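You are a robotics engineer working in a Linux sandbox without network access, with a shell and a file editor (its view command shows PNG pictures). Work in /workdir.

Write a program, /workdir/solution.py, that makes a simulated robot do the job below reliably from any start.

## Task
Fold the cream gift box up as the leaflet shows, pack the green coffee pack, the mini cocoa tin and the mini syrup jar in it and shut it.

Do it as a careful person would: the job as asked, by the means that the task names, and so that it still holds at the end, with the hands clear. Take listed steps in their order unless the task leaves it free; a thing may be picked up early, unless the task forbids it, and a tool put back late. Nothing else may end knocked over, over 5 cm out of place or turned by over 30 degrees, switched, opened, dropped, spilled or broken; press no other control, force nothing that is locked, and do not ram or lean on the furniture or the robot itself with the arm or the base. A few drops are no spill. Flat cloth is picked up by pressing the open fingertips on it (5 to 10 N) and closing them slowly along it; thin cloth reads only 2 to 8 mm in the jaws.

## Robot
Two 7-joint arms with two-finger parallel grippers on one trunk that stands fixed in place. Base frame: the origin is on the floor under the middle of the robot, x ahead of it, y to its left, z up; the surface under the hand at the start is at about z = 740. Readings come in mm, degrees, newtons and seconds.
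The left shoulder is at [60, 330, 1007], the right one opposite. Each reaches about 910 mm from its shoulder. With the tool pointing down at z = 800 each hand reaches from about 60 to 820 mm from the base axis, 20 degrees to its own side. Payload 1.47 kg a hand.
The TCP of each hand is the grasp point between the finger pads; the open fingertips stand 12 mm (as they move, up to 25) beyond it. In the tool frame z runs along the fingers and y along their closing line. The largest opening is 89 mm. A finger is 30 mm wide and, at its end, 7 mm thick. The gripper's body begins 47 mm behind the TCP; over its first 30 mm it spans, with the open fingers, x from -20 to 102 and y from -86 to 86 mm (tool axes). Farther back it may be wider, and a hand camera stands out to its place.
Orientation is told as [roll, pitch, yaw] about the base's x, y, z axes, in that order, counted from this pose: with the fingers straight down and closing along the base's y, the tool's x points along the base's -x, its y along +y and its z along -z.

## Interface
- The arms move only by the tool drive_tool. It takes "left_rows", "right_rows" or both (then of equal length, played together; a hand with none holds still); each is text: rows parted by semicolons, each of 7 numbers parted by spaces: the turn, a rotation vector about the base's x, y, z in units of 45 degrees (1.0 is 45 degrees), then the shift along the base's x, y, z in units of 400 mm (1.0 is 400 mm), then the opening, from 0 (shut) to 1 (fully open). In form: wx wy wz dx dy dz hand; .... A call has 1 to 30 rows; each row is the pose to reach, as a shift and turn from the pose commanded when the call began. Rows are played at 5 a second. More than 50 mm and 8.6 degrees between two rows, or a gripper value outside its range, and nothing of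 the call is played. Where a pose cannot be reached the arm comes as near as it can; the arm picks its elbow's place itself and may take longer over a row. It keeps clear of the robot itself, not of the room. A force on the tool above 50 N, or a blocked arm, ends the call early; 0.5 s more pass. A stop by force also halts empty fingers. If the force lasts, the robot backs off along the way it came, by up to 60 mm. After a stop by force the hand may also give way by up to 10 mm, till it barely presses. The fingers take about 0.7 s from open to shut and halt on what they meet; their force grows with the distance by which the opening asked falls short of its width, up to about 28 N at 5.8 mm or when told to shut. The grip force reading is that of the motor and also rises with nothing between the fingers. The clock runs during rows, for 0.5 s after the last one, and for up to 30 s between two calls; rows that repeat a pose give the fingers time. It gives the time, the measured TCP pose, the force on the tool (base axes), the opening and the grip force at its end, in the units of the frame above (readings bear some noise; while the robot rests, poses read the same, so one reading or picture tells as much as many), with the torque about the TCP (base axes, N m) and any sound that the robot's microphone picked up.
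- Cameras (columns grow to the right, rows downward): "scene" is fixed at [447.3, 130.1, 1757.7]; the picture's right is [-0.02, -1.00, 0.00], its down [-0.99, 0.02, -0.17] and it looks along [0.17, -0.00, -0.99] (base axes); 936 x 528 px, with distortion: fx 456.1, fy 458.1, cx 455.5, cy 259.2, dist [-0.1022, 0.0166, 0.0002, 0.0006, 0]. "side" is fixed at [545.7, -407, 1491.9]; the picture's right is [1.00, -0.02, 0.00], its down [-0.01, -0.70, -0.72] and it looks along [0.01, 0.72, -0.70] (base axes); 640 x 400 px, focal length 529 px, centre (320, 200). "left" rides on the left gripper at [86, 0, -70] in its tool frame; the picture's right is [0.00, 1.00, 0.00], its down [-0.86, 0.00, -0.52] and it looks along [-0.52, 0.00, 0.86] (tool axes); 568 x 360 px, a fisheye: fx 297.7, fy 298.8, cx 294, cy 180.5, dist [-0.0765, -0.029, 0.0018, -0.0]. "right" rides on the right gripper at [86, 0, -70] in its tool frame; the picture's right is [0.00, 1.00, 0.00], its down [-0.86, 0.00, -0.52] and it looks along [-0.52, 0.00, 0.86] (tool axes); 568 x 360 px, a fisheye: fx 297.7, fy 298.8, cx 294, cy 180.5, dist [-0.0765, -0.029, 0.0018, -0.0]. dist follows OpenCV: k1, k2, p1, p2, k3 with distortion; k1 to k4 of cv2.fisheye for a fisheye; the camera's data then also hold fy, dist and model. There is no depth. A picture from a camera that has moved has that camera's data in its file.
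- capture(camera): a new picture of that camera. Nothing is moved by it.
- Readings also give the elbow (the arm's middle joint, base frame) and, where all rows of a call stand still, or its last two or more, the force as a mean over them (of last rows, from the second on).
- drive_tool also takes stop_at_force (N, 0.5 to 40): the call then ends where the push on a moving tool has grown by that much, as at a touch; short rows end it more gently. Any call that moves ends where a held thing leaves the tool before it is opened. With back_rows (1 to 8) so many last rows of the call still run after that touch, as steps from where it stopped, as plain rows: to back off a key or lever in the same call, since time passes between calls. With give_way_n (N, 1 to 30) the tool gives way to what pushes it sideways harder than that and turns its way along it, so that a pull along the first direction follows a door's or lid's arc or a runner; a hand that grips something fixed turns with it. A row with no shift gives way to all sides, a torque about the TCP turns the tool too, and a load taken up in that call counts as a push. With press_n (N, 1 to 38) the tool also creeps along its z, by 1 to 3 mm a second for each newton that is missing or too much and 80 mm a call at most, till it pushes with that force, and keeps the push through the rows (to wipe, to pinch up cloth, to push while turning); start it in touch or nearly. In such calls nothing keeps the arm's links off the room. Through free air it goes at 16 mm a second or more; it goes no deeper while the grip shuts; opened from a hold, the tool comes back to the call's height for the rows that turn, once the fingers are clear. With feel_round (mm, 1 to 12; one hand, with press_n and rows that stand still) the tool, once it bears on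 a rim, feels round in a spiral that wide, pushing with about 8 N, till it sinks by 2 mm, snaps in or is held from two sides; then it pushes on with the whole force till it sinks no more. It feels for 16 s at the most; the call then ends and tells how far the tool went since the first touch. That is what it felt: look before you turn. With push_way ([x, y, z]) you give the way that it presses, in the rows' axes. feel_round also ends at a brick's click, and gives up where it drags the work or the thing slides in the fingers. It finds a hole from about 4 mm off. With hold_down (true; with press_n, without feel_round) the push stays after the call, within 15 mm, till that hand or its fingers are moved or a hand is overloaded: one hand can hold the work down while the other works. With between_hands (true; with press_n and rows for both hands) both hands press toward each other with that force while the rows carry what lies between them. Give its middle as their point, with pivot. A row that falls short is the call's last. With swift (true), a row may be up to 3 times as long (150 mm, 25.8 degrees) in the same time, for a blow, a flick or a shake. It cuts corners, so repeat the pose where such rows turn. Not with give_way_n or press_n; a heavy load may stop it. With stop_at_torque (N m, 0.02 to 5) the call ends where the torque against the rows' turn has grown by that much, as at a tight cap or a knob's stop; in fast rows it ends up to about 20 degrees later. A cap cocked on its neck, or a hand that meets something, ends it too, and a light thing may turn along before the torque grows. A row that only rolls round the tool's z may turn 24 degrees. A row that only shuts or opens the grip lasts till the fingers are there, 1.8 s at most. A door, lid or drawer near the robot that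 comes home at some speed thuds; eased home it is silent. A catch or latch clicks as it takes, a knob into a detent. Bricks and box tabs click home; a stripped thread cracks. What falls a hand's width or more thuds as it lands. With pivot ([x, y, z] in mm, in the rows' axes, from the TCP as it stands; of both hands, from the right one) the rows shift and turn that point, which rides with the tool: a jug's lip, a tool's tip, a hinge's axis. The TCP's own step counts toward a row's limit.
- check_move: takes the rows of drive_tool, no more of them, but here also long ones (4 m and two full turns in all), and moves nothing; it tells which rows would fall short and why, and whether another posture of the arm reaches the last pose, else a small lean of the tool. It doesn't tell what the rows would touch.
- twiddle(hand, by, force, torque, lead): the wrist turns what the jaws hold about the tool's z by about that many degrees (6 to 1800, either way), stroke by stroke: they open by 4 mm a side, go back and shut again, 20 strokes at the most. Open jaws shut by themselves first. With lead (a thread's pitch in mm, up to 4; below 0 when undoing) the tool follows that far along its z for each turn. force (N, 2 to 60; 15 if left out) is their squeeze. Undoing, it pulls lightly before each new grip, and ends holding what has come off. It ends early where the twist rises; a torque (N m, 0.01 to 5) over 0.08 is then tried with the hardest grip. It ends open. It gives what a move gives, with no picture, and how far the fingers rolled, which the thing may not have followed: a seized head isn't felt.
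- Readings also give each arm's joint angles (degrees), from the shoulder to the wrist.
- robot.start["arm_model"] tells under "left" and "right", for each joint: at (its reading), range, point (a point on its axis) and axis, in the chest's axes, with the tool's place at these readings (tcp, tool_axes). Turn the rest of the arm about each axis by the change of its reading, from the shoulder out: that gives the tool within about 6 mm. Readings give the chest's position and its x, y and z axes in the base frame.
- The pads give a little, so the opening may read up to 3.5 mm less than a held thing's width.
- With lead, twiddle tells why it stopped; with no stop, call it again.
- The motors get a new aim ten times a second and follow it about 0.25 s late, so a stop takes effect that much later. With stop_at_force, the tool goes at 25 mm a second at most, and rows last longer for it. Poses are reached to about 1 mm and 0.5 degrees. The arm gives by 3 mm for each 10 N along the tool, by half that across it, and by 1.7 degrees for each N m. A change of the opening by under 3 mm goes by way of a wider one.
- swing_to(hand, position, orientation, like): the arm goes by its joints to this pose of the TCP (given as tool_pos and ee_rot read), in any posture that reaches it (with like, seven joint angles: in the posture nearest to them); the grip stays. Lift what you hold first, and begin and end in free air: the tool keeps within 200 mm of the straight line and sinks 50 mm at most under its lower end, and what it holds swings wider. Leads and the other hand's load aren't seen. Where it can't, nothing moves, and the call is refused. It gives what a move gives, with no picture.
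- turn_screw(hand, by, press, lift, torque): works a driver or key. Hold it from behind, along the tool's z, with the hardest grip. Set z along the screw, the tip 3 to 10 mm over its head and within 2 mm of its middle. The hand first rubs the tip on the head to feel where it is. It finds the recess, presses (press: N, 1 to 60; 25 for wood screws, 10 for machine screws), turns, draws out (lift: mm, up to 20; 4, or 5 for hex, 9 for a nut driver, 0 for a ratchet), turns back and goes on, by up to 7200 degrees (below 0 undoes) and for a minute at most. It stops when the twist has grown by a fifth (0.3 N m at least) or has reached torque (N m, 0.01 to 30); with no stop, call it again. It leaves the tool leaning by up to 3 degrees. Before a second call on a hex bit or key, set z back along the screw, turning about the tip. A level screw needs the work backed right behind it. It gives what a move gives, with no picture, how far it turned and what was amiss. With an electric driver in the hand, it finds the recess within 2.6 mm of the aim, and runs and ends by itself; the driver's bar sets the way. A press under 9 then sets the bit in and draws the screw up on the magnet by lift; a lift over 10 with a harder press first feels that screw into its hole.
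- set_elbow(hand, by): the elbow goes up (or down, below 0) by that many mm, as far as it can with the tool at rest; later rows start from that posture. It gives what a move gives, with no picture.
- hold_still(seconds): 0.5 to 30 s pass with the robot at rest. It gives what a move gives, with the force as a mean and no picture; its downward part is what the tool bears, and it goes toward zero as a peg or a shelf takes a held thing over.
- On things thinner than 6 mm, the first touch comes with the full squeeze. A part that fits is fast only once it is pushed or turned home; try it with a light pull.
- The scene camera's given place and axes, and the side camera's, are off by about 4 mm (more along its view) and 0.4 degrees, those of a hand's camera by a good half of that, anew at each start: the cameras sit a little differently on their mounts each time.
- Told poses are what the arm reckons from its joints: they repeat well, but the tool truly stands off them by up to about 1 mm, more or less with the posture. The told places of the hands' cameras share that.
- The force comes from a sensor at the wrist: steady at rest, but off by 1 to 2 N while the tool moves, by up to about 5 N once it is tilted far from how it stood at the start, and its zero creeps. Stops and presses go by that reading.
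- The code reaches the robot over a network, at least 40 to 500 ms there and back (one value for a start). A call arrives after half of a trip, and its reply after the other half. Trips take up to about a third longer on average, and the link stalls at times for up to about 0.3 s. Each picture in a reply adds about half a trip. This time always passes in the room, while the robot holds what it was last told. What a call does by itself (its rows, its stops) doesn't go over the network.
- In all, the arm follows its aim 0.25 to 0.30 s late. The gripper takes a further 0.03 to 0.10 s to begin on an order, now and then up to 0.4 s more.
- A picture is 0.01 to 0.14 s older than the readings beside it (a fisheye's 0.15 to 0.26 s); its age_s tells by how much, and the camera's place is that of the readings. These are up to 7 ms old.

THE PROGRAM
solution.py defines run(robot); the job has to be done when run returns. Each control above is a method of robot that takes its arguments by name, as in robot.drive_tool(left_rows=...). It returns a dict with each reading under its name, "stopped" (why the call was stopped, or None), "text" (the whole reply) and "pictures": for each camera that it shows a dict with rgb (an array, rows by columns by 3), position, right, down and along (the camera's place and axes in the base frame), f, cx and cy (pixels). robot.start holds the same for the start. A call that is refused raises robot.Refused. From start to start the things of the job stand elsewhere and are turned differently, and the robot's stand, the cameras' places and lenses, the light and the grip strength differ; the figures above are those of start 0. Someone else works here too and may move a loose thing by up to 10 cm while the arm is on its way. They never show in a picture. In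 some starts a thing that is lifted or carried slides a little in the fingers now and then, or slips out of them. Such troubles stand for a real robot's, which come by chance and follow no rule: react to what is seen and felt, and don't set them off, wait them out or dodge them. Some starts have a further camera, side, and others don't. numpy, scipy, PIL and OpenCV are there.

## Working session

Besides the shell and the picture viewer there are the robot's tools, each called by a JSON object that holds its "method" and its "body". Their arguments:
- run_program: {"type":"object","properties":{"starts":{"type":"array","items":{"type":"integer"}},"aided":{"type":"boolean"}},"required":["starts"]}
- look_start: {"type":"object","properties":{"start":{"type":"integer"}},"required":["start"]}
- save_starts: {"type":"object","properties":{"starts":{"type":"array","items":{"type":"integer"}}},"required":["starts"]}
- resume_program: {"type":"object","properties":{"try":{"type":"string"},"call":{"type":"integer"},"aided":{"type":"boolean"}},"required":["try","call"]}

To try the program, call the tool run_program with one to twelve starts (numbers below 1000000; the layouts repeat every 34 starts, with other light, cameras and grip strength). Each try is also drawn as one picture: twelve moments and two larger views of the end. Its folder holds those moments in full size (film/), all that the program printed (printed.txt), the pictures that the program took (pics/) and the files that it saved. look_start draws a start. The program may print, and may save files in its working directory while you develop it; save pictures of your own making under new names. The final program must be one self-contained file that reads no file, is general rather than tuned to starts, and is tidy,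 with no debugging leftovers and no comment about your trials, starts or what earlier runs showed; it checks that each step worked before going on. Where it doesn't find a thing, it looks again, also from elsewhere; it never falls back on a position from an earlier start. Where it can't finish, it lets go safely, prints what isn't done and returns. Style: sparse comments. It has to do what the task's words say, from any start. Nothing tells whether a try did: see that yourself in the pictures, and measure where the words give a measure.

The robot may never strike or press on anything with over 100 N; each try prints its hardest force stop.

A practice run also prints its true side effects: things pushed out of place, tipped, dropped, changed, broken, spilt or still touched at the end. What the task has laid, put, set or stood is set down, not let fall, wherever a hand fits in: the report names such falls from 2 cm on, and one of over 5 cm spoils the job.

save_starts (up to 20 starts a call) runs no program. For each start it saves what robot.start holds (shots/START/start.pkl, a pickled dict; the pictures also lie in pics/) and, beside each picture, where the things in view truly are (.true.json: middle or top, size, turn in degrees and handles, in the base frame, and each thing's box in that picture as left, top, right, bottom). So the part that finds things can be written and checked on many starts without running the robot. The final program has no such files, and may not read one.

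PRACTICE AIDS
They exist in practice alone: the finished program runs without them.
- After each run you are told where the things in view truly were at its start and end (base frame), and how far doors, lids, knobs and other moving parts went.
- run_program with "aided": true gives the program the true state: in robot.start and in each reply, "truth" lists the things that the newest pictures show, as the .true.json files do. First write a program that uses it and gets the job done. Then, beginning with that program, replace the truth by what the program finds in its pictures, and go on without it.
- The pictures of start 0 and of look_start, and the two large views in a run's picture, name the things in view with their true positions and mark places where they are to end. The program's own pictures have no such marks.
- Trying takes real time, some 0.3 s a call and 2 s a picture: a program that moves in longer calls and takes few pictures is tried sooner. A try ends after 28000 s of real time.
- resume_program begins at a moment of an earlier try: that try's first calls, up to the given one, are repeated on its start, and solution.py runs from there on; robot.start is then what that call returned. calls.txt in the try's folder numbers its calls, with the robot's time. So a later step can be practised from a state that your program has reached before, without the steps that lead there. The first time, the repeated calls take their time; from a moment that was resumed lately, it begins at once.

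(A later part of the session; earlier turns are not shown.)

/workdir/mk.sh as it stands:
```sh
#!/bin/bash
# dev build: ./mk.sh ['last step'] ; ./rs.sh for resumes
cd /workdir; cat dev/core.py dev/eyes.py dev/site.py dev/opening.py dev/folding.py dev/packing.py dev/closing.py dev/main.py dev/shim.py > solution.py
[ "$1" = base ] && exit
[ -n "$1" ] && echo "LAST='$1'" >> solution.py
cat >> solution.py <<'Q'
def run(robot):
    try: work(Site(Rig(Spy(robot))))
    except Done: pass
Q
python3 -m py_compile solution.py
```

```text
truly, at the end (base frame, mm): cream gift box middle [469.0, -31.0, 741.0], turned -89.0 degrees; green coffee pack middle [473.0, -77.0, 759.0], turned -90.0 degrees; cream gift box inside top [473.0, -31.0, 743.0], turned -89.0 degrees; mini cocoa tin middle [493.0, -21.0, 761.0], turned 125.0 degrees; mini syrup jar middle [454.0, 14.0, 763.0], turned -42.0 degrees; cream gift box left wall top middle [468.0, 59.0, 793.0], turned to 83.3 degrees (shut 90.0, open 0.0); cream gift box left front ear middle [436.0, 59.0, 768.0], turned to 89.4 degrees (shut 90.0, open 0.0); cream gift box left outer wall middle [468.0, 63.0, 767.0], turned to 89.5 degrees (shut 90.0, open 0.0); cream gift box right wall top middle [471.0, -121.0, 793.0], turned to 85.6 degrees (shut 90.0, open 0.0); cream gift box left lid wing middle [468.0, 51.0, 774.0], turned to 88.7 degrees (shut 90.0, open 0.0); cream gift box left inner wall middle [468.0, 55.0, 769.0], turned to 95.8 degrees (shut 90.0, open 0.0); cream gift box right front ear middle [438.0, -121.0, 768.0], turned to 89.5 degrees (shut 90.0, open 0.0); cream gift box left back ear middle [497.0, 60.0, 765.0], turned to 89.4 degrees (shut 90.0, open 0.0); cream gift box right outer wall middle [471.0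, -124.0, 767.0], turned to 89.4 degrees (shut 90.0, open 0.0); cream gift box right lid wing middle [470.0, -113.0, 774.0], turned to 88.8 degrees (shut 90.0, open 0.0); cream gift box right inner wall middle [471.0, -117.0, 768.0], turned to 93.5 degrees (shut 90.0, open 0.0)
truly, parts that move: cream gift box lid turns from 90 (shut) to 0 (open) degrees: -0 at the start, -0 to 89 on the way, 89 at the end; cream gift box left lid wing turns from 90 (shut) to 0 (open) degrees: 0 at the start, 0 to 168.1 on the way, 88.7 at the end; cream gift box tuck flap turns from 90 (shut) to 0 (open) degrees: -0 at the start, -3.7 to 109.1 on the way, 89.8 at the end; cream gift box back wall turns from 90 (shut) to 0 (open) degrees: -0 at the start, -0 to 139.6 on the way, 91.5 at the end; cream gift box left back ear turns from 90 (shut) to 0 (open) degrees: 0 at the start, -4.9 to 147.2 on the way, 89.4 at the end; cream gift box right lid wing turns from 90 (shut) to 0 (open) degrees: 0 at the start, -1.3 to 172 on the way, 88.8 at the end; cream gift box right back ear turns from 90 (shut) to 0 (open) degrees: 0 at the start, -0.7 to 151.2 on the way, 89.4 at the end; cream gift box left outer wall turns from 90 (shut) to 0 (open) degrees: -0 at the start, -0 to 90.5 on the way, 89.5 at the end
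Trouble in the step "pack the syrup jar": the syrup jar is not in the fingers: they read 0.0 mm
The box is folded, packed and shut.

start 218: the program ran to its end; ended at 192 s after 109 calls; force stops 0; side effects: none; picture: runs/085_start218/film.png
truly, at the start (base frame, mm): cream gift box middle [550.0, 213.0, 741.0], turned -123.0 degrees; green coffee pack middle [682.0, 420.0, 756.0], turned -156.0 degrees; cream gift box inside top [554.0, 211.0, 743.0], turned -123.0 degrees; mini cocoa tin middle [493.0, 412.0, 758.0], turned -156.0 degrees; mini syrup jar middle [499.0, 493.0, 760.0], turned 125.0 degrees; cream gift box right inner wall middle [454.0, 66.0, 741.0], turned to 0.0 degrees (shut 90.0, open 0.0); cream gift box right wall top middle [470.0, 90.0, 741.0], turned to -0.0 degrees (shut 90.0, open 0.0); cream gift box right outer wall middle [485.0, 114.0, 741.0], turned to -0.0 degrees (shut 90.0, open 0.0); cream gift box right back ear middle [553.0, 78.0, 741.0], turned to 0.0 degrees (shut 90.0, open 0.0); cream gift box right front ear middle [426.0, 161.0, 741.0], turned to -0.0 degrees (shut 90.0, open 0.0); cream gift box right lid wing middle [624.0, 46.0, 741.0], turned to 0.0 degrees (shut 90.0, open 0.0); cream gift box back wall middle [615.0, 171.0, 741.0], turned to -0.0 degrees (shut 90.0, open 0.0); cream gift box front wall middle [486.0, 255.0, 741.0], turned to 0.0 degrees (shut 90.0, open 0.0); cream gift box lid middle [678.0, 130.0, 741.0], turned to -0.0 degrees (shut 90.0, open 0.0); cream gift box left front ear middle [548.0, 349.0, 741.0], turned to -0.0 degrees (shut 90.0, open 0.0); cream gift box tuck flap middle [738.0, 91.0, 741.0], turned to -0.0 degrees (shut 90.0, open 0.0)
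truly, at the end (base frame, mm): cream gift box middle [553.0, 216.0, 741.0], turned -123.0 degrees; green coffee pack middle [682.0, 420.0, 756.0], turned -156.0 degrees; cream gift box inside top [556.0, 213.0, 743.0], turned -123.0 degrees; mini cocoa tin middle [493.0, 412.0, 758.0], turned -156.0 degrees; mini syrup jar middle [499.0, 493.0, 760.0], turned 125.0 degrees; cream gift box front wall middle [488.0, 258.0, 742.0], turned to 0.1 degrees (shut 90.0, open 0.0); cream gift box right front ear middle [428.0, 163.0, 742.0], turned to 0.0 degrees (shut 90.0, open 0.0); cream gift box left front ear middle [551.0, 351.0, 742.0], turned to 0.0 degrees (shut 90.0, open 0.0); cream gift box right outer wall middle [488.0, 116.0, 742.0], turned to 0.3 degrees (shut 90.0, open 0.0); cream gift box right wall top middle [472.0, 92.0, 742.0], turned to -0.0 degrees (shut 90.0, open 0.0); cream gift box right inner wall middle [456.0, 68.0, 742.0], turned to -0.0 degrees (shut 90.0, open 0.0); cream gift box left outer wall middle [618.0, 315.0, 742.0], turned to 0.0 degrees (shut 90.0, open 0.0); cream gift box left wall top middle [633.0, 339.0, 742.0], turned to -0.0 degrees (shut 90.0, open 0.0); cream gift box back wall middle [617.0, 173.0, 742.0], turned to 0.0 degrees (shut 90.0, open 0.0); cream gift box right back ear middle [555.0, 80.0, 742.0], turned to 0.0 degrees (shut 90.0, open 0.0); cream gift box left inner wall middle [649.0, 363.0, 742.0], turned to -0.0 degrees (shut 90.0, open 0.0)
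truly, parts that move: cream gift box right inner wall turns from 90 (shut) to 0 (open) degrees: 0 at the start, 0 to 0 on the way, -0 at the end; cream gift box right wall top turns from 90 (shut) to 0 (open) degrees: -0 at the start, -0 to -0 on the way, -0 at the end; cream gift box right outer wall turns from 90 (shut) to 0 (open) degrees: -0 at the start, -0 to 0.3 on the way, 0.3 at the end; cream gift box right back ear turns from 90 (shut) to 0 (open) degrees: 0 at the start, 0 to 0 on the way, 0 at the end; cream gift box right front ear turns from 90 (shut) to 0 (open) degrees: -0 at the start, -0 to -0 on the way, 0 at the end; cream gift box right lid wing turns from 90 (shut) to 0 (open) degrees: 0 at the start, 0 to 0 on the way, 0 at the end; cream gift box back wall turns from 90 (shut) to 0 (open) degrees: -0 at the start, -0 to -0 on the way, 0 at the end; cream gift box front wall turns from 90 (shut) to 0 (open) degrees: 0 at the start, 0 to 0.1 on the way, 0.1 at the end
Trouble in the step "raise the front wall": a move was stopped: stopped in row 1 (right hand): the arm was blocked; the commanded pose is now the measured one
Trouble in the step "raise the front wall": a move was stopped: stopped in row 1 (right hand): the arm was blocked; the commanded pose is now the measured one
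Trouble in the step "raise the front wall": a move was stopped: stopped in row 1 (right hand): the arm was blocked; the commanded pose is now the measured one
Trouble in the step "raise the front wall": a move was stopped: stopped in row 1 (right hand): the arm was blocked; the commanded pose is now the measured one
Not done: raise the front wall, raise the back wall, turn in the left ears, turn in the right ears, lock the left wall, lock the right wall, pack the coffee pack, pack the cocoa tin, pack the syrup jar, bend the tuck flap, fold the right wing, fold the left wing, shut the lid

start 219: the program ran to its end; ended at 650 s after 427 calls; force stops 0; side effects: none; picture: runs/085_start219/film.png
truly, at the start (base frame, mm): cream gift box middle [579.0, 92.0, 741.0], turned -86.0 degrees; green coffee pack middle [585.0, 417.0, 756.0], turned 99.0 degrees; cream gift box inside top [583.0, 92.0, 743.0], turned -86.0 degrees; mini cocoa tin middle [487.0, 328.0, 758.0], turned 180.0 degrees; mini syrup jar middle [650.0, 288.0, 760.0], turned -99.0 degrees; cream gift box right front ear middle [512.0, -25.0, 741.0], turned to -0.0 degrees (shut 90.0, open 0.0); cream gift box front wall middle [503.0, 86.0, 741.0], turned to 0.0 degrees (shut 90.0, open 0.0); cream gift box left inner wall middle [566.0, 267.0, 741.0], turned to 0.0 degrees (shut 90.0, open 0.0); cream gift box right outer wall middle [588.0, -27.0, 741.0], turned to -0.0 degrees (shut 90.0, open 0.0); cream gift box left wall top middle [568.0, 239.0, 741.0], turned to -0.0 degrees (shut 90.0, open 0.0); cream gift box right wall top middle [590.0, -56.0, 741.0], turned to -0.0 degrees (shut 90.0, open 0.0); cream gift box right inner wall middle [592.0, -83.0,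 741.0], turned to 0.0 degrees (shut 90.0, open 0.0); cream gift box left front ear middle [495.0, 198.0, 741.0], turned to -0.0 degrees (shut 90.0, open 0.0); cream gift box left outer wall middle [570.0, 211.0, 741.0], turned to -0.0 degrees (shut 90.0, open 0.0); cream gift box right back ear middle [663.0, -14.0, 741.0], turned to 0.0 degrees (shut 90.0, open 0.0); cream gift box back wall middle [656.0, 98.0, 741.0], turned to -0.0 degrees (shut 90.0, open 0.0)
truly, at the end (base frame, mm): cream gift box middle [466.0, -40.0, 741.0], turned -89.0 degrees; green coffee pack middle [468.0, -90.0, 759.0], turned -88.0 degrees; cream gift box inside top [470.0, -40.0, 743.0], turned -89.0 degrees; mini cocoa tin middle [489.0, -32.0, 761.0], turned 147.0 degrees; mini syrup jar middle [450.0, 4.0, 763.0], turned -143.0 degrees; cream gift box left wall top middle [464.0, 50.0, 793.0], turned to 90.4 degrees (shut 90.0, open 0.0); cream gift box right wall top middle [467.0, -131.0, 792.0], turned to 92.3 degrees (shut 90.0, open 0.0); cream gift box left front ear middle [432.0, 49.0, 768.0], turned to 89.4 degrees (shut 90.0, open 0.0); cream gift box right front ear middle [436.0, -131.0, 768.0], turned to 89.4 degrees (shut 90.0, open 0.0); cream gift box left outer wall middle [464.0, 53.0, 767.0], turned to 89.4 degrees (shut 90.0, open 0.0); cream gift box left lid wing middle [464.0, 42.0, 773.0], turned to 89.3 degrees (shut 90.0, open 0.0); cream gift box left inner wall middle [464.0, 46.0, 768.0], turned to 88.8 degrees (shut 90.0, open 0.0); cream gift box right outer wall middle [468.0, -134.0, 767.0], turned to 89.4 degrees (shut 90.0, open 0.0); cream gift box right lid wing middle [467.0, -123.0, 773.0], turned to 88.9 degrees (shut 90.0, open 0.0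); cream gift box right inner wall middle [467.0, -127.0, 768.0], turned to 86.9 degrees (shut 90.0, open 0.0); cream gift box left back ear middle [492.0, 50.0, 765.0], turned to 89.4 degrees (shut 90.0, open 0.0)
truly, parts that move: cream gift box right front ear turns from 90 (shut) to 0 (open) degrees: -0 at the start, -0 to 150.5 on the way, 89.4 at the end; cream gift box front wall turns from 90 (shut) to 0 (open) degrees: 0 at the start, 0 to 91.7 on the way, 84 at the end; cream gift box left inner wall turns from 90 (shut) to 0 (open) degrees: 0 at the start, 0 to 109 on the way, 88.8 at the end; cream gift box right outer wall turns from 90 (shut) to 0 (open) degrees: -0 at the start, -0 to 90.5 on the way, 89.4 at the end; cream gift box left wall top turns from 90 (shut) to 0 (open) degrees: -0 at the start, -0 to 95.4 on the way, 90.4 at the end; cream gift box right wall top turns from 90 (shut) to 0 (open) degrees: -0 at the start, -0 to 94.5 on the way, 92.3 at the end; cream gift box right inner wall turns from 90 (shut) to 0 (open) degrees: 0 at the start, 0 to 104.2 on the way, 86.9 at the end; cream gift box left front ear turns from 90 (shut) to 0 (open) degrees: -0 at the start, -0 to 152 on the way, 89.4 at the end
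Trouble in the step "pack the syrup jar": the syrup jar is not in the fingers: they read 0.0 mm
The box is folded, packed and shut.

start 220: the program ran to its end; ended at 711 s after 389 calls; force stops 0; side effects: none; picture: runs/085_start220/film.png
truly, at the start (base frame, mm): cream gift box middle [517.0, 154.0, 741.0], turned -72.0 degrees; green coffee pack middle [702.0, 373.0, 756.0], turned 104.0 degrees; cream gift box inside top [521.0, 155.0, 743.0], turned -72.0 degrees; mini cocoa tin middle [512.0, 516.0, 758.0], turned -168.0 degrees; mini syrup jar middle [414.0, 390.0, 760.0], turned 118.0 degrees; cream gift box right front ear middle [479.0, 24.0, 741.0], turned to -0.0 degrees (shut 90.0, open 0.0); cream gift box right outer wall middle [553.0, 41.0, 741.0], turned to -0.0 degrees (shut 90.0, open 0.0); cream gift box right wall top middle [562.0, 13.0, 741.0], turned to -0.0 degrees (shut 90.0, open 0.0); cream gift box front wall middle [444.0, 130.0, 741.0], turned to 0.0 degrees (shut 90.0, open 0.0); cream gift box right inner wall middle [571.0, -13.0, 741.0], turned to 0.0 degrees (shut 90.0, open 0.0); cream gift box right back ear middle [623.0, 70.0, 741.0], turned to 0.0 degrees (shut 90.0, open 0.0); cream gift box left inner wall middle [463.0, 321.0, 741.0], turned to 0.0 degrees (shut 90.0, open 0.0); cream gift box back wall middle [590.0, 178.0, 741.0], turned to -0.0 degrees (shut 90.0, open 0.0); cream gift box left wall top middle [472.0, 295.0, 741.0], turned to -0.0 degrees (shut 90.0, open 0.0); cream gift box left front ear middle [410.0, 237.0, 741.0], turned to -0.0 degrees (shut 90.0, open 0.0); cream gift box left outer wall middle [480.0, 267.0, 741.0], turned to -0.0 degrees (shut 90.0, open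 0.0)
truly, at the end (base frame, mm): cream gift box middle [463.0, 48.0, 741.0], turned -90.0 degrees; green coffee pack middle [465.0, -1.0, 759.0], turned 90.0 degrees; cream gift box inside top [467.0, 48.0, 743.0], turned -90.0 degrees; mini syrup jar middle [449.0, 93.0, 763.0], turned 87.0 degrees; cream gift box left wall top middle [463.0, 138.0, 793.0], turned to 86.0 degrees (shut 90.0, open 0.0); cream gift box left front ear middle [431.0, 138.0, 768.0], turned to 89.4 degrees (shut 90.0, open 0.0); cream gift box left outer wall middle [463.0, 141.0, 767.0], turned to 89.4 degrees (shut 90.0, open 0.0); cream gift box left lid wing middle [463.0, 130.0, 774.0], turned to 89.5 degrees (shut 90.0, open 0.0); cream gift box left inner wall middle [463.0, 134.0, 768.0], turned to 93.2 degrees (shut 90.0, open 0.0); cream gift box left back ear middle [492.0, 138.0, 765.0], turned to 89.4 degrees (shut 90.0, open 0.0); cream gift box lid middle [463.0, 48.0, 792.0], turned to 88.9 degrees (shut 90.0, open 0.0); cream gift box tuck flap middle [414.0, 47.0, 770.0], turned to 89.9 degrees (shut 90.0, open 0.0); cream gift box front wall middle [409.0, 48.0, 767.0], turned to 83.1 degrees (shut 90.0, open 0.0); cream gift box back wall middle [514.0, 47.0, 767.0], turned to 91.5 degrees (shut 90.0, open 0.0); cream gift box right wall top middle [463.0, -43.0, 793.0], turned to 87.2 degrees (shut 90.0, open 0.0); cream gift box right front ear middle [431.0, -43.0, 768.0], turned to 89.4 degrees (shut 90.0, open 0.0)
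truly, parts that move: cream gift box right front ear turns from 90 (shut) to 0 (open) degrees: -0 at the start, -0 to 147.6 on the way, 89.4 at the end; cream gift box right outer wall turns from 90 (shut) to 0 (open) degrees: -0 at the start, -0 to 90.5 on the way, 89.4 at the end; cream gift box right wall top turns from 90 (shut) to 0 (open) degrees: -0 at the start, -0 to 90.6 on the way, 87.2 at the end; cream gift box front wall turns from 90 (shut) to 0 (open) degrees: 0 at the start, 0 to 91.8 on the way, 83.1 at the end; cream gift box right inner wall turns from 90 (shut) to 0 (open) degrees: 0 at the start, 0 to 109.1 on the way, 92 at the end; cream gift box right back ear turns from 90 (shut) to 0 (open) degrees: 0 at the start, -0.6 to 149.3 on the way, 89.4 at the end; cream gift box left inner wall turns from 90 (shut) to 0 (open) degrees: 0 at the start, 0 to 109.6 on the way, 93.2 at the end; cream gift box back wall turns from 90 (shut) to 0 (open) degrees: -0 at the start, -0 to 140.1 on the way, 91.5 at the end
Trouble in the step "fold the left wing": it found no way there; nothing moved
The box is folded, packed and shut.

start 221: the program ran to its end; ended at 713 s after 432 calls; force stops 0; side effects: none; picture: runs/085_start221/film.png
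truly, at the start (base frame, mm): cream gift box middle [502.0, 100.0, 741.0], turned -84.0 degrees; green coffee pack middle [743.0, 273.0, 756.0], turned -160.0 degrees; cream gift box inside top [506.0, 100.0, 743.0], turned -84.0 degrees; mini cocoa tin middle [524.0, 349.0, 758.0], turned -66.0 degrees; mini syrup jar middle [644.0, 319.0, 760.0], turned -5.0 degrees; cream gift box right front ear middle [439.0, -20.0, 741.0], turned to -0.0 degrees (shut 90.0, open 0.0); cream gift box right outer wall middle [515.0, -19.0, 741.0], turned to -0.0 degrees (shut 90.0, open 0.0); cream gift box front wall middle [425.0, 91.0, 741.0], turned to -0.0 degrees (shut 90.0, open 0.0); cream gift box right wall top middle [518.0, -47.0, 741.0], turned to 0.0 degrees (shut 90.0, open 0.0); cream gift box right inner wall middle [521.0, -75.0, 741.0], turned to 0.0 degrees (shut 90.0, open 0.0); cream gift box right back ear middle [589.0, -3.0, 741.0], turned to 0.0 degrees (shut 90.0, open 0.0); cream gift box back wall middle [578.0, 108.0, 741.0], turned to -0.0 degrees (shut 90.0, open 0.0); cream gift box left front ear middle [414.0, 203.0, 741.0], turned to -0.0 degrees (shut 90.0, open 0.0); cream gift box left outer wall middle [488.0, 218.0, 741.0], turned to -0.0 degrees (shut 90.0, open 0.0); cream gift box right lid wing middle [665.0, 17.0, 741.0], turned to 0.0 degrees (shut 90.0, open 0.0); cream gift box lid middle [653.0, 117.0, 741.0], turned to -0.0 degrees (shut 90.0, open 0.0)
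truly, at the end (base frame, mm): cream gift box middle [468.0, -36.0, 741.0], turned -89.0 degrees; green coffee pack middle [471.0, -84.0, 759.0], turned -89.0 degrees; cream gift box inside top [472.0, -36.0, 743.0], turned -89.0 degrees; mini syrup jar middle [453.0, 8.0, 763.0], turned -35.0 degrees; cream gift box left wall top middle [467.0, 54.0, 793.0], turned to 90.0 degrees (shut 90.0, open 0.0); cream gift box left front ear middle [435.0, 54.0, 768.0], turned to 89.4 degrees (shut 90.0, open 0.0); cream gift box right wall top middle [469.0, -126.0, 792.0], turned to 91.2 degrees (shut 90.0, open 0.0); cream gift box right front ear middle [437.0, -127.0, 768.0], turned to 89.4 degrees (shut 90.0, open 0.0); cream gift box left outer wall middle [467.0, 58.0, 767.0], turned to 89.4 degrees (shut 90.0, open 0.0); cream gift box left lid wing middle [466.0, 46.0, 773.0], turned to 89.2 degrees (shut 90.0, open 0.0); cream gift box left inner wall middle [467.0, 50.0, 768.0], turned to 89.2 degrees (shut 90.0, open 0.0); cream gift box right outer wall middle [469.0, -130.0, 767.0], turned to 89.4 degrees (shut 90.0, open 0.0); cream gift box right lid wing middle [469.0, -118.0, 773.0], turned to 89.6 degrees (shut 90.0, open 0.0); cream gift box right inner wall middle [469.0, -122.0, 768.0], turned to 88.0 degrees (shut 90.0, open 0.0); cream gift box left back ear middle [495.0, 55.0, 765.0], turned to 89.4 degrees (shut 90.0, open 0.0); cream gift box right back ear middle [498.0, -126.0, 765.0], turned to 89.4 degrees (shut 90.0, open 0.0)
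truly, parts that move: cream gift box right front ear turns from 90 (shut) to 0 (open) degrees: -0 at the start, -0 to 151 on the way, 89.4 at the end; cream gift box right outer wall turns from 90 (shut) to 0 (open) degrees: -0 at the start, -0 to 90.5 on the way, 89.4 at the end; cream gift box front wall turns from 90 (shut) to 0 (open) degrees: -0 at the start, -0 to 91.6 on the way, 83.8 at the end; cream gift box right wall top turns from 90 (shut) to 0 (open) degrees: 0 at the start, 0 to 93.7 on the way, 91.2 at the end; cream gift box right inner wall turns from 90 (shut) to 0 (open) degrees: 0 at the start, 0 to 105.9 on the way, 88 at the end; cream gift box right back ear turns from 90 (shut) to 0 (open) degrees: 0 at the start, -1.2 to 151.7 on the way, 89.4 at the end; cream gift box back wall turns from 90 (shut) to 0 (open) degrees: -0 at the start, -0 to 139.9 on the way, 91.5 at the end; cream gift box left front ear turns from 90 (shut) to 0 (open) degrees: -0 at the start, -0 to 152.5 on the way, 89.4 at the end
Trouble in the step "pack the coffee pack": the coffee pack is not in the fingers: they read 0.0 mm
The box is folded, packed and shut.

start 222: the program ran to its end; ended at 644 s after 419 calls; force stops 0; side effects: none; picture: runs/085_start222/film.png
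truly, at the start (base frame, mm): cream gift box middle [376.0, 193.0, 741.0], turned -69.0 degrees; green coffee pack middle [614.0, 387.0, 756.0], turned 28.0 degrees; cream gift box inside top [380.0, 194.0, 743.0], turned -69.0 degrees; mini cocoa tin middle [432.0, 447.0, 758.0], turned 6.0 degrees; mini syrup jar middle [657.0, 233.0, 760.0], turned -80.0 degrees; cream gift box right inner wall middle [441.0, 29.0, 741.0], turned to 0.0 degrees (shut 90.0, open 0.0); cream gift box right wall top middle [430.0, 55.0, 741.0], turned to -0.0 degrees (shut 90.0, open 0.0); cream gift box right outer wall middle [420.0, 82.0, 741.0], turned to -0.0 degrees (shut 90.0, open 0.0); cream gift box left inner wall middle [312.0, 357.0, 741.0], turned to -0.0 degrees (shut 90.0, open 0.0); cream gift box right back ear middle [488.0, 116.0, 741.0], turned to 0.0 degrees (shut 90.0, open 0.0); cream gift box left wall top middle [322.0, 331.0, 741.0], turned to -0.0 degrees (shut 90.0, open 0.0); cream gift box left outer wall middle [333.0, 304.0, 741.0], turned to -0.0 degrees (shut 90.0, open 0.0); cream gift box right front ear middle [347.0, 61.0, 741.0], turned to -0.0 degrees (shut 90.0, open 0.0); cream gift box left front ear middle [265.0, 270.0, 741.0], turned to -0.0 degrees (shut 90.0, open 0.0); cream gift box left back ear middle [406.0, 325.0, 741.0], turned to 0.0 degrees (shut 90.0, open 0.0); cream gift box right lid wing middle [556.0, 156.0, 741.0], turned to 0.0 degrees (shut 90.0, open 0.0)
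truly, at the end (base frame, mm): cream gift box middle [454.0, -43.0, 741.0], turned -90.0 degrees; green coffee pack middle [455.0, -91.0, 759.0], turned -90.0 degrees; cream gift box inside top [458.0, -43.0, 743.0], turned -90.0 degrees; mini cocoa tin middle [477.0, -34.0, 761.0], turned -48.0 degrees; mini syrup jar middle [440.0, 1.0, 763.0], turned -110.0 degrees; cream gift box left wall top middle [454.0, 47.0, 792.0], turned to 90.8 degrees (shut 90.0, open 0.0); cream gift box right wall top middle [454.0, -133.0, 792.0], turned to 92.7 degrees (shut 90.0, open 0.0); cream gift box left front ear middle [422.0, 47.0, 768.0], turned to 89.4 degrees (shut 90.0, open 0.0); cream gift box right front ear middle [423.0, -133.0, 768.0], turned to 89.4 degrees (shut 90.0, open 0.0); cream gift box left outer wall middle [454.0, 51.0, 767.0], turned to 89.4 degrees (shut 90.0, open 0.0); cream gift box right outer wall middle [454.0, -136.0, 767.0], turned to 89.4 degrees (shut 90.0, open 0.0); cream gift box left lid wing middle [453.0, 39.0, 773.0], turned to 88.8 degrees (shut 90.0, open 0.0); cream gift box left inner wall middle [454.0, 43.0, 768.0], turned to 88.4 degrees (shut 90.0, open 0.0); cream gift box right lid wing middle [454.0, -125.0, 773.0], turned to 88.7 degrees (shut 90.0, open 0.0); cream gift box right inner wall middle [454.0, -129.0, 767.0], turned to 86.5 degrees (shut 90.0, open 0.0); cream gift box left back ear middle [482.0, 47.0, 765.0], turned to 89.4 degrees (shut 90.0, open 0.0)
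truly, parts that move: cream gift box right inner wall turns from 90 (shut) to 0 (open) degrees: 0 at the start, 0 to 109.4 on the way, 86.5 at the end; cream gift box right wall top turns from 90 (shut) to 0 (open) degrees: -0 at the start, -0 to 94.7 on the way, 92.7 at the end; cream gift box right outer wall turns from 90 (shut) to 0 (open) degrees: -0 at the start, -0 to 90.5 on the way, 89.4 at the end; cream gift box left inner wall turns from 90 (shut) to 0 (open) degrees: -0 at the start, -0 to 100.6 on the way, 88.4 at the end; cream gift box right back ear turns from 90 (shut) to 0 (open) degrees: 0 at the start, -0.7 to 148.7 on the way, 89.4 at the end; cream gift box left wall top turns from 90 (shut) to 0 (open) degrees: -0 at the start, -0 to 96.2 on the way, 90.8 at the end; cream gift box left outer wall turns from 90 (shut) to 0 (open) degrees: -0 at the start, -0 to 90.5 on the way, 89.4 at the end; cream gift box right front ear turns from 90 (shut) to 0 (open) degrees: -0 at the start, -0 to 156.6 on the way, 89.4 at the end
Trouble in the step "pack the cocoa tin": the cocoa tin is not in the fingers: they read 0.0 mm
Trouble in the step "pack the cocoa tin": the cocoa tin slipped out of the fingers
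The box is folded, packed and shut.

start 223: the program ran to its end; ended at 677 s after 399 calls; force stops 0; side effects: none; picture: runs/085_start223/film.png
truly, at the start (base frame, mm): cream gift box middle [580.0, 211.0, 741.0], turned -98.0 degrees; green coffee pack middle [652.0, 534.0, 756.0], turned -42.0 degrees; cream gift box inside top [584.0, 210.0, 743.0], turned -98.0 degrees; mini cocoa tin middle [545.0, 525.0, 758.0], turned -31.0 degrees; mini syrup jar middle [538.0, 446.0, 760.0], turned 15.0 degrees; cream gift box right front ear middle [491.0, 109.0, 741.0], turned to -0.0 degrees (shut 90.0, open 0.0); cream gift box right inner wall middle [557.0, 36.0, 741.0], turned to 0.0 degrees (shut 90.0, open 0.0); cream gift box right wall top middle [561.0, 64.0, 741.0], turned to -0.0 degrees (shut 90.0, open 0.0); cream gift box right outer wall middle [565.0, 93.0, 741.0], turned to -0.0 degrees (shut 90.0, open 0.0); cream gift box front wall middle [504.0, 221.0, 741.0], turned to 0.0 degrees (shut 90.0, open 0.0); cream gift box right back ear middle [641.0, 90.0, 741.0], turned to 0.0 degrees (shut 90.0, open 0.0); cream gift box left front ear middle [520.0, 332.0, 741.0], turned to -0.0 degrees (shut 90.0, open 0.0); cream gift box left inner wall middle [603.0, 385.0, 741.0], turned to 0.0 degrees (shut 90.0, open 0.0); cream gift box left wall top middle [600.0, 357.0, 741.0], turned to -0.0 degrees (shut 90.0, open 0.0); cream gift box left outer wall middle [596.0, 329.0, 741.0], turned to -0.0 degrees (shut 90.0, open 0.0); cream gift box back wall middle [657.0, 201.0, 741.0], turned to -0.0 degrees (shut 90.0, open 0.0)
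truly, at the end (base frame, mm): cream gift box middle [472.0, 66.0, 741.0], turned -90.0 degrees; green coffee pack middle [478.0, 13.0, 759.0], turned -90.0 degrees; cream gift box inside top [476.0, 66.0, 743.0], turned -90.0 degrees; mini cocoa tin middle [499.0, 75.0, 761.0], turned -92.0 degrees; mini syrup jar middle [460.0, 111.0, 763.0], turned -16.0 degrees; cream gift box left wall top middle [472.0, 156.0, 793.0], turned to 87.6 degrees (shut 90.0, open 0.0); cream gift box left front ear middle [440.0, 156.0, 768.0], turned to 89.4 degrees (shut 90.0, open 0.0); cream gift box left outer wall middle [472.0, 160.0, 767.0], turned to 89.4 degrees (shut 90.0, open 0.0); cream gift box left lid wing middle [472.0, 148.0, 773.0], turned to 88.9 degrees (shut 90.0, open 0.0); cream gift box left inner wall middle [472.0, 152.0, 768.0], turned to 91.6 degrees (shut 90.0, open 0.0); cream gift box left back ear middle [501.0, 156.0, 765.0], turned to 89.4 degrees (shut 90.0, open 0.0); cream gift box front wall middle [418.0, 66.0, 767.0], turned to 83.5 degrees (shut 90.0, open 0.0); cream gift box tuck flap middle [423.0, 66.0, 768.0], turned to 89.3 degrees (shut 90.0, open 0.0); cream gift box lid middle [473.0, 66.0, 791.0], turned to 89.7 degrees (shut 90.0, open 0.0); cream gift box back wall middle [523.0, 66.0, 767.0], turned to 91.5 degrees (shut 90.0, open 0.0); cream gift box right wall top middle [472.0, -24.0, 793.0], turned to 89.4 degrees (shut 90.0, open 0.0)
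truly, parts that move: cream gift box right front ear turns from 90 (shut) to 0 (open) degrees: -0 at the start, -0 to 150.9 on the way, 89.4 at the end; cream gift box right inner wall turns from 90 (shut) to 0 (open) degrees: 0 at the start, 0 to 102.6 on the way, 89.7 at the end; cream gift box right wall top turns from 90 (shut) to 0 (open) degrees: -0 at the start, -0 to 92.1 on the way, 89.4 at the end; cream gift box right outer wall turns from 90 (shut) to 0 (open) degrees: -0 at the start, -0 to 90.5 on the way, 89.4 at the end; cream gift box front wall turns from 90 (shut) to 0 (open) degrees: 0 at the start, 0 to 92.4 on the way, 83.5 at the end; cream gift box right back ear turns from 90 (shut) to 0 (open) degrees: 0 at the start, -0.6 to 147.8 on the way, 89.4 at the end; cream gift box left front ear turns from 90 (shut) to 0 (open) degrees: -0 at the start, -0 to 151.9 on the way, 89.4 at the end; cream gift box left inner wall turns from 90 (shut) to 0 (open) degrees: 0 at the start, 0 to 109.9 on the way, 91.6 at the end
The box is folded, packed and shut.
```

View /workdir/runs/085_start218/film.png

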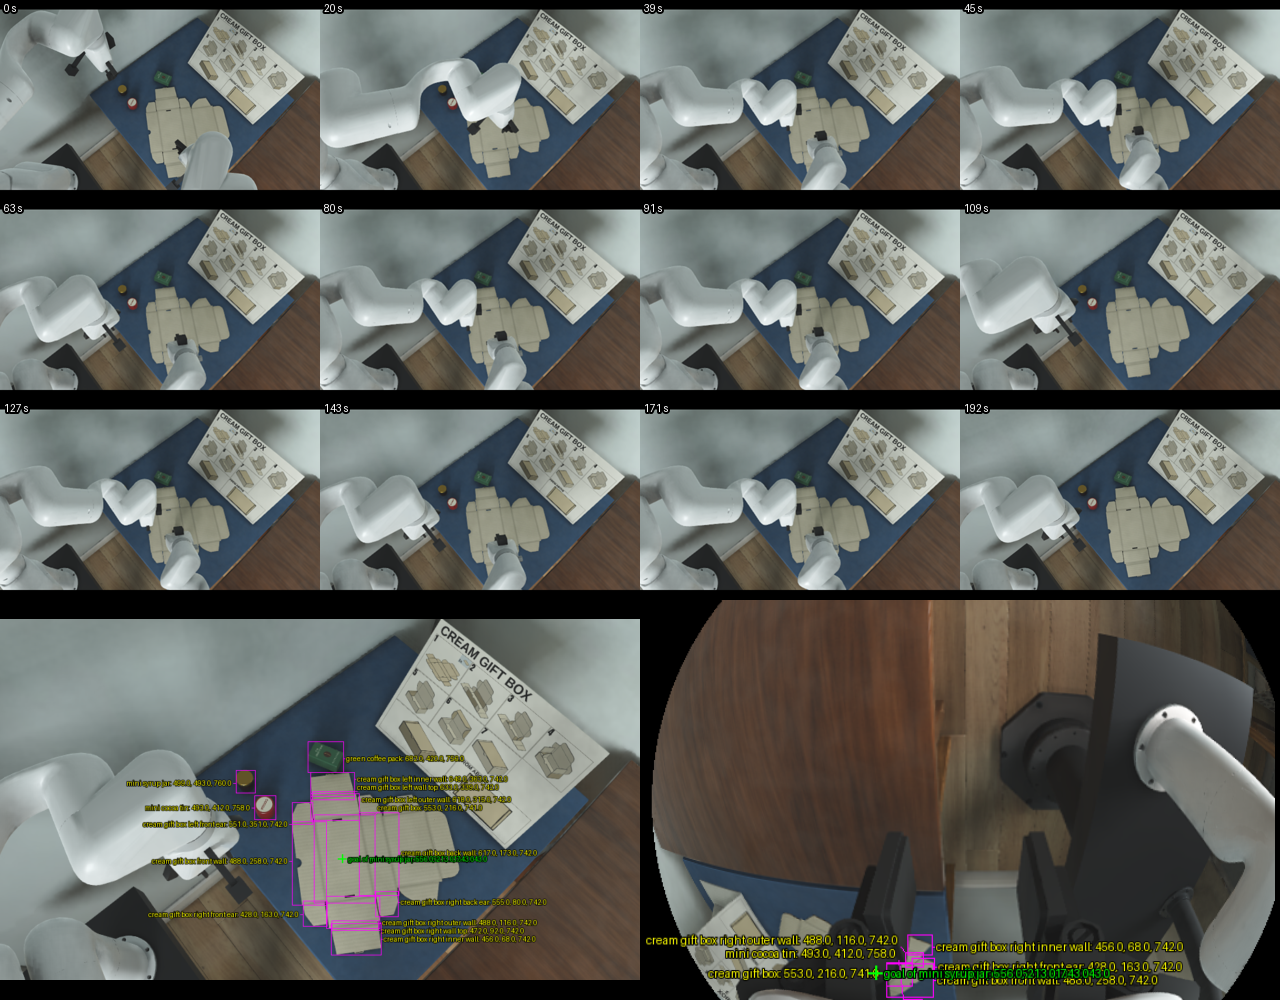

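```bash
cd /workdir; ls runs/085_start218 runs/085_start218/pics runs/085_start218/film; cut -c1-260 runs/085_start218/calls.txt | head -60
```

```text
runs/085_start218:
calls.txt
film
film.png
pics
printed.txt
solution.py

runs/085_start218/film:
00_0s.png
01_20s.png
02_39s.png
03_45s.png
04_63s.png
05_80s.png
06_91s.png
07_109s.png
08_127s.png
09_143s.png
10_171s.png
11_192s.png

runs/085_start218/pics:
000_left.json
000_left.png
000_right.json
000_right.png
000_scene.json
000_scene.png
000_side.json
000_side.png
005_scene.json
005_scene.png
010_left.json
010_left.png
013_left.json
013_left.png
020_scene.json
020_scene.png
021_left.json
021_left.png
051_scene.json
051_scene.png
052_left.json
052_left.png
081_scene.json
081_scene.png
082_left.json
082_left.png
111_scene.json
111_scene.png
112_left.json
112_left.png
1 2.7 s drive_tool
2 8.2 s swing_to
3 10.4 s drive_tool
4 10.5 s capture
5 12.9 s drive_tool
6 19.8 s swing_to
7 20.6 s drive_tool
8 20.7 s capture
9 26.4 s drive_tool
10 26.4 s capture
11 30.9 s drive_tool
12 34.2 s swing_to
13 35.4 s drive_tool
14 39.4 s drive_tool
15 39.4 s capture
16 39.6 s capture
17 41.4 s drive_tool
18 42.2 s drive_tool
19 43.0 s drive_tool
20 43.8 s drive_tool
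21 45.0 s drive_tool
22 46.2 s drive_tool
23 47.4 s drive_tool
24 48.6 s drive_tool
25 49.8 s drive_tool
26 50.8 s drive_tool
27 51.7 s drive_tool
28 53.0 s drive_tool
29 54.6 s drive_tool
30 56.2 s drive_tool
31 57.5 s drive_tool
32 62.7 s swing_to
33 63.7 s drive_tool
34 67.5 s drive_tool
35 68.8 s drive_tool
36 74.0 s swing_to
37 75.6 s drive_tool
38 79.6 s drive_tool
39 79.7 s capture
40 79.8 s capture
41 81.7 s drive_tool
42 82.5 s drive_tool
43 83.3 s drive_tool
44 84.1 s drive_tool
45 85.3 s drive_tool
46 86.4 s drive_tool
47 87.6 s drive_tool
48 88.8 s drive_tool
49 90.0 s drive_tool
50 91.0 s drive_tool
51 92.0 s drive_tool
52 93.3 s drive_tool
53 94.9 s drive_tool
54 96.5 s drive_tool
55 97.7 s drive_tool
56 102.9 s swing_to
57 103.9 s drive_tool
58 107.7 s drive_tool
59 109.0 s drive_tool
60 114.2 s swing_to
```

```bash
cd /workdir; cat dev/shim.py; ./mk.sh 'raise the front wall'; grep -n "press(\|bear(" dev/*.py
```

```text
# ---- dev shim ----
import builtins, json, time
np.set_printoptions(precision=1,suppress=True,linewidth=200)
_log=open('log.txt','w')
_jl=open('joints.txt','w')
def print(*a): builtins.print(*a,file=_log,flush=True)
MODEL={'left': {'at': [-66.89, -62.67, 31.98, 135.38, 28.77, 101.67, 135.32], 'range': [[-175.0, 175.0], [-116.0, 118.0], [-175.0, 175.0], [-3.0, 181.0], [-175.0, 175.0], [-95.0, 178.0], [-175.0, 175.0]], 'point': [[60.0, 330.0, 0.0], [60.0, 330.0, 0.0], [-42.2, 90.6, 134.5], [-8.6, 98.5, 174.1], [246.7, 297.7, 310.0], [246.7, 297.7, 310.0], [301.0, 350.9, 213.0]], 'axis': [[0.0, 0.0, -1.0], [-0.9198, 0.3925, 0.0], [0.3487, 0.8171, -0.4592], [-0.6847, 0.5566, 0.4705], [-0.6977, -0.6872, -0.2025], [-0.7016, 0.7126, -0.001], [-0.0009, 0.0006, 1.0]], 'slides': [False, False, False, False, False, False, False], 'tcp': [301.1, 350.8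, 63.2], 'tool_axes': [[-1.0, 0.0021, -0.0009], [0.0021, 1.0, -0.0006], [0.0009, -0.0006, -1.0]]}, 'right': {'at': [36.18, 12.6, 6.88, 90.8, -1.54, 76.71, -136.75], 'range': [[-175.0, 175.0], [-116.0, 118.0], [-175.0, 175.0], [-3.0, 181.0], [-175.0, 175.0], [-95.0, 178.0], [-175.0, 175.0]], 'point': [[60.0, -330.0, 0.0], [60.0, -330.0, 0.0], [111.6, -292.3, 285.9], [148.9, -257.2, 274.6], [406.1, -18.1, 271.1], [406.1, -18.1, 271.1], [461.5, 34.0, 174.1]], 'axis': [[0.0, 0.0, 1.0], [-0.5903, 0.8072, 0.0], [0.1761, 0.1288, 0.9759], [-0.6804, 0.7323, 0.0261], [0.7088, 0.6668, -0.2302], [-0.6852, 0.7284, -0.0001], [-0.0001, -0.0003, -1.0]], 'slides': [False, False, False, False, False, False, False], 'tcp': [461.4, 33.9, 24.3], 'tool_axes': [[-1.0, -0.0001, 0.0001], [-0.0001, 1.0, -0.0003], [-0.0001, -0.0003, -1.0]]}}
TRUTH={}; FRESH={}
class Spy:
    def __init__(s,robot):
        s.r=robot; s.start=dict(robot.start); s.start.setdefault('arm_model',MODEL); s.Refused=robot.Refused; s.n=0; s.t=s.start.get('t',0); s.note(s.start)
    def note(s,r):
        s.t=r.get('t',s.t)
        if 'left_joint angles' in r: _jl.write(json.dumps([s.n]+[r[h+k] for h in HANDS for k in('_joint angles','_tool_pos','_ee_rot','_elbow','_force','_finger_gap')])+'\n'); _jl.flush()
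        if r.get('truth'):
            FRESH.clear()
            for t in r['truth']: k=t['name'].replace('cream gift box ',''); TRUTH[k]=FRESH[k]=t
        odd={k:v for k,v in r.items() if k not in('text','truth','pictures','t','stopped','arm_model','taken','age_s') and not k.startswith(('head pan','left_','right_','chest','stops so far','stopped')) and 'joints allow' not in k}
        if odd or r.get('stopped'): print('   ! call',s.n,(r.get('stopped') or '')[:90],str(odd)[:200])
    def __getattr__(s,name):
        def f(**kw):
            s.n+=1; r=getattr(s.r,name)(**kw); s.note(r)
            if name=='swing_to': print('   swing',kw['hand'],np.array(kw['like']).round(),np.array(r[kw['hand']+'_joint angles']).round(),r['t'])
            return r
        return f
PIV={'front wall':(-51.4,0),'back wall':(51.4,0),'left outer wall':(0,93.2),'right outer wall':(0,-93.2),'cream gift box':(0,0)}
def truebox():
    t=TRUTH['cream gift box']; P=[];Q=[]
    for k,uv in PIV.items():
        if k in FRESH: P.append(uv); Q.append(FRESH[k].get('pivot',FRESH[k]['centre'])[:2])
    yaw=t['yaw']+90
    if len(P)<3: return Frame.flat(*t['centre'][:2],yaw)
    P=np.array(P,float);Q=np.array(Q,float); p=P-P.mean(0); q=Q-Q.mean(0)
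    y2=np.degrees(np.arctan2((p[:,0]*q[:,1]-p[:,1]*q[:,0]).sum(),(p*q).sum())); yaw=yaw+np.clip(wrap(y2-yaw),-.5,.5)*.7
    return Frame.flat(*(Q.mean(0)-rot(Z,yaw)[:2,:2]@P.mean(0)),yaw)
SHORT={'front wall':'F','back wall':'B','lid':'lid','tuck flap':'tuck'}
for s_,S_ in(('left','L'),('right','R')): SHORT.update({s_+' front ear':S_+'fe',s_+' back ear':S_+'be',s_+' outer wall':S_+'o',s_+' wall top':S_+'t',s_+' inner wall':S_+'i',s_+' lid wing':S_+'w'})
def st(rig,tag,h=None,B=None):
    t=TRUTH.get('cream gift box')
    s='%s c%d t%.0f '%(tag,rig.robot.n,rig.robot.t)
    if h: s+='F%s gap%.1f/%.1f '%(rig.force(h) if B is None else B.R.T@rig.force(h),rig.gap(h),rig.reply.get(h+'_finger_force',0))
    if t: s+=' '.join('%s%s%.0f'%(v,'=' if k in FRESH else '~',TRUTH[k]['now']) for k,v in SHORT.items() if k in TRUTH and abs(TRUTH[k]['now'])>1.5)+' box%s %.0f t%s'%([int(c) for c in t['centre']],wrap(t['yaw']+90),t['tilt'])
    print(s)
def snap(rig,c,name):
    p=rig.robot.capture(camera=c)['pictures'][c]; cv2.imwrite(name+'.png',p['rgb'][...,::-1]); json.dump({k:(v.tolist() if hasattr(v,'tolist') else v) for k,v in p.items() if k!='rgb'},open(name+'.json','w')); return p

def note(rig,tag,h=None): st(rig,tag+(' '+h[0].upper() if h else ''),h)

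import pickle, base64
def _fr(f): return f and (f.o.tolist(),f.R.tolist())
def save_state(site,name):
    r=site.rig
    pickle.dump(dict(step=name,n=r.robot.n,box=_fr(site.box),edges=site.edges,wall=r.wall,leaflet=_fr(r.leaflet),mounts={k:v.tolist() for k,v in site.mounts.items()},
        home=_fr(site.home),angles=site.angles,loose=site.loose,locked=site.locked,items=[(_fr(i.frame),i.packed) for i in site.items],held=r.held,cmd={h:(c[0].tolist(),c[1].tolist(),float(c[2])) for h,c in r.cmd.items()},truth=TRUTH),open('state_%d.pkl'%r.robot.n,'wb'))
def load_state(robot,text):
    d=pickle.loads(base64.b64decode(text)); TRUTH.update(d['truth']); spy=Spy(robot); spy.n=d['n']; site=Site(Rig(spy)); r=site.rig
    fr=lambda f: f and Frame(f[0],np.array(f[1]))
    site.box,site.edges,r.wall,r.leaflet,site.angles,site.loose,r.held=fr(d['box']),d['edges'],d['wall'],fr(d['leaflet']),d['angles'],d['loose'],d['held']
    for k,v in d['mounts'].items(): site.mounts[k][:]=v
    for i,(f,p) in zip(site.items,d['items']): i.frame,i.packed=fr(f),p
    r.cmd={h:(np.array(c[0]),np.array(c[1]),c[2]) for h,c in d['cmd'].items()}
    site.locked=d.get('locked',set()); site.shape({}); site.home=fr(d.get('home')) or site.box
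    return site,d['step']
_steps_for=steps_for
FIRST=LAST=None
def steps_for(site):
    steps=_steps_for(site); names=[n for n,_ in steps]
    steps=steps[names.index(FIRST) if FIRST else 0:names.index(LAST)+1 if LAST else None]
    def wrapped(name,step):
        def f():
            if hasattr(site.rig.robot,'n'): save_state(site,name)
            step()
            if name==LAST: save_state(site,(names+[''])[names.index(name)+1]); raise Done
        return f
    return [(n,wrapped(n,s)) for n,s in steps]
class Done(BaseException): pass
VERB=False
_go=Rig.go
def _vgo(rig,h,*a,**k):
    _go(rig,h,*a,**k)
    if VERB:
        B=truebox() if TRUTH else WORLD
        st(rig,'   . %s %s'%(h[0].upper(),B.into(rig.point(h,tip(rig.gap(h))))),h)
DROPS={}
def _dgo(rig,h,*path,step=45.,turn=8.,touch=None):
    what=rig.held.get('left',[None])[0]
    if DROPS.get(what) and h=='left':
        B=truebox(); rows=dense([rig.cmd['left'],*path],step,turn); ys=[B.into(r[0])[1] for r in [rig.cmd['left']]+rows]; y=DROPS[what][0]
        if ys[0]>y>=ys[-1]:
            DROPS[what].pop(0); k=next(i for i,v in enumerate(ys[1:]) if v<=y); at=between(([rig.cmd['left']]+rows)[k],rows[k],(ys[k]-y)/(ys[k]-ys[k+1]))
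            _vgo(rig,h,*rows[:k],at,step=step,turn=turn); g=rig.gap('left'); held=rig.held.pop('left'); rig.grip('left',g+10); rig.move('left',60*Z); rig.grip('left',0); print('DROPPED',what,y)
            raise Trouble('the %s slipped out of the fingers' % what)
    return _vgo(rig,h,*path,step=step,turn=turn,touch=touch)
Rig.go=_dgo
dev/core.py:318:    def bear(self, h, force, rest=0.):
dev/core.py:336:    def press(self, h, force):
dev/core.py:341:        self.bear(h, force, rest)
dev/folding.py:35:    rig.perform('left', ('left', pin, 25, lambda: rig.press('left', 30)),
dev/folding.py:110:    rig.bear(h, 5, rest)
dev/folding.py:183:            rig.bear(h, 20 if rig.clicks > clicks else 28, rest)
dev/opening.py:150:            rig.press(other, 39)
dev/opening.py:280:        rig.bear(h, 2)
```

{"method": "run_program", "body": {"starts": [218], "aided": true}}

```text
start 218: the program ran to its end; ended at 190 s after 108 calls; force stops 0; side effects: none; picture: runs/086_start218/film.png
truly, at the start (base frame, mm): cream gift box middle [550.0, 213.0, 741.0], turned -123.0 degrees; green coffee pack middle [682.0, 420.0, 756.0], turned -156.0 degrees; cream gift box inside top [554.0, 211.0, 743.0], turned -123.0 degrees; mini cocoa tin middle [493.0, 412.0, 758.0], turned -156.0 degrees; mini syrup jar middle [499.0, 493.0, 760.0], turned 125.0 degrees; cream gift box right inner wall middle [454.0, 66.0, 741.0], turned to 0.0 degrees (shut 90.0, open 0.0); cream gift box right wall top middle [470.0, 90.0, 741.0], turned to -0.0 degrees (shut 90.0, open 0.0); cream gift box right outer wall middle [485.0, 114.0, 741.0], turned to -0.0 degrees (shut 90.0, open 0.0); cream gift box right back ear middle [553.0, 78.0, 741.0], turned to 0.0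 degrees (shut 90.0, open 0.0); cream gift box right front ear middle [426.0, 161.0, 741.0], turned to -0.0 degrees (shut 90.0, open 0.0); cream gift box right lid wing middle [624.0, 46.0, 741.0], turned to 0.0 degrees (shut 90.0, open 0.0); cream gift box back wall middle [615.0, 171.0, 741.0], turned to -0.0 degrees (shut 90.0, open 0.0); cream gift box front wall middle [486.0, 255.0, 741.0], turned to 0.0 degrees (shut 90.0, open 0.0); cream gift box lid middle [678.0, 130.0, 741.0], turned to -0.0 degrees (shut 90.0, open 0.0); cream gift box left front ear middle [548.0, 349.0, 741.0], turned to -0.0 degrees (shut 90.0, open 0.0); cream gift box tuck flap middle [738.0, 91.0, 741.0], turned to -0.0 degrees (shut 90.0, open 0.0)
truly, at the end (base frame, mm): cream gift box middle [552.0, 216.0, 741.0], turned -123.0 degrees; green coffee pack middle [682.0, 420.0, 756.0], turned -156.0 degrees; cream gift box inside top [556.0, 213.0, 743.0], turned -123.0 degrees; mini cocoa tin middle [493.0, 412.0, 758.0], turned -156.0 degrees; mini syrup jar middle [499.0, 493.0, 760.0], turned 125.0 degrees; cream gift box front wall middle [488.0, 257.0, 742.0], turned to 0.1 degrees (shut 90.0, open 0.0); cream gift box right front ear middle [428.0, 163.0, 742.0], turned to 0.0 degrees (shut 90.0, open 0.0); cream gift box left front ear middle [550.0, 351.0, 742.0], turned to 0.0 degrees (shut 90.0, open 0.0); cream gift box right outer wall middle [487.0, 116.0, 742.0], turned to 0.1 degrees (shut 90.0, open 0.0); cream gift box right wall top middle [472.0, 92.0, 742.0], turned to -0.0 degrees (shut 90.0, open 0.0); cream gift box right inner wall middle [456.0, 68.0, 742.0], turned to -0.0 degrees (shut 90.0, open 0.0); cream gift box left outer wall middle [617.0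, 315.0, 742.0], turned to 0.0 degrees (shut 90.0, open 0.0); cream gift box left wall top middle [633.0, 339.0, 742.0], turned to -0.0 degrees (shut 90.0, open 0.0); cream gift box back wall middle [617.0, 173.0, 742.0], turned to 0.0 degrees (shut 90.0, open 0.0); cream gift box right back ear middle [555.0, 80.0, 742.0], turned to 0.0 degrees (shut 90.0, open 0.0); cream gift box left inner wall middle [649.0, 363.0, 742.0], turned to -0.0 degrees (shut 90.0, open 0.0)
truly, parts that move: cream gift box right inner wall turns from 90 (shut) to 0 (open) degrees: 0 at the start, 0 to 0 on the way, -0 at the end; cream gift box right wall top turns from 90 (shut) to 0 (open) degrees: -0 at the start, -0 to -0 on the way, -0 at the end; cream gift box right outer wall turns from 90 (shut) to 0 (open) degrees: -0 at the start, -0 to 0.1 on the way, 0.1 at the end; cream gift box right back ear turns from 90 (shut) to 0 (open) degrees: 0 at the start, 0 to 0 on the way, 0 at the end; cream gift box right front ear turns from 90 (shut) to 0 (open) degrees: -0 at the start, -0 to -0 on the way, 0 at the end; cream gift box right lid wing turns from 90 (shut) to 0 (open) degrees: 0 at the start, 0 to 0 on the way, 0 at the end; cream gift box back wall turns from 90 (shut) to 0 (open) degrees: -0 at the start, -0 to -0 on the way, 0 at the end; cream gift box front wall turns from 90 (shut) to 0 (open) degrees: 0 at the start, 0 to 0.1 on the way, 0.1 at the end
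```

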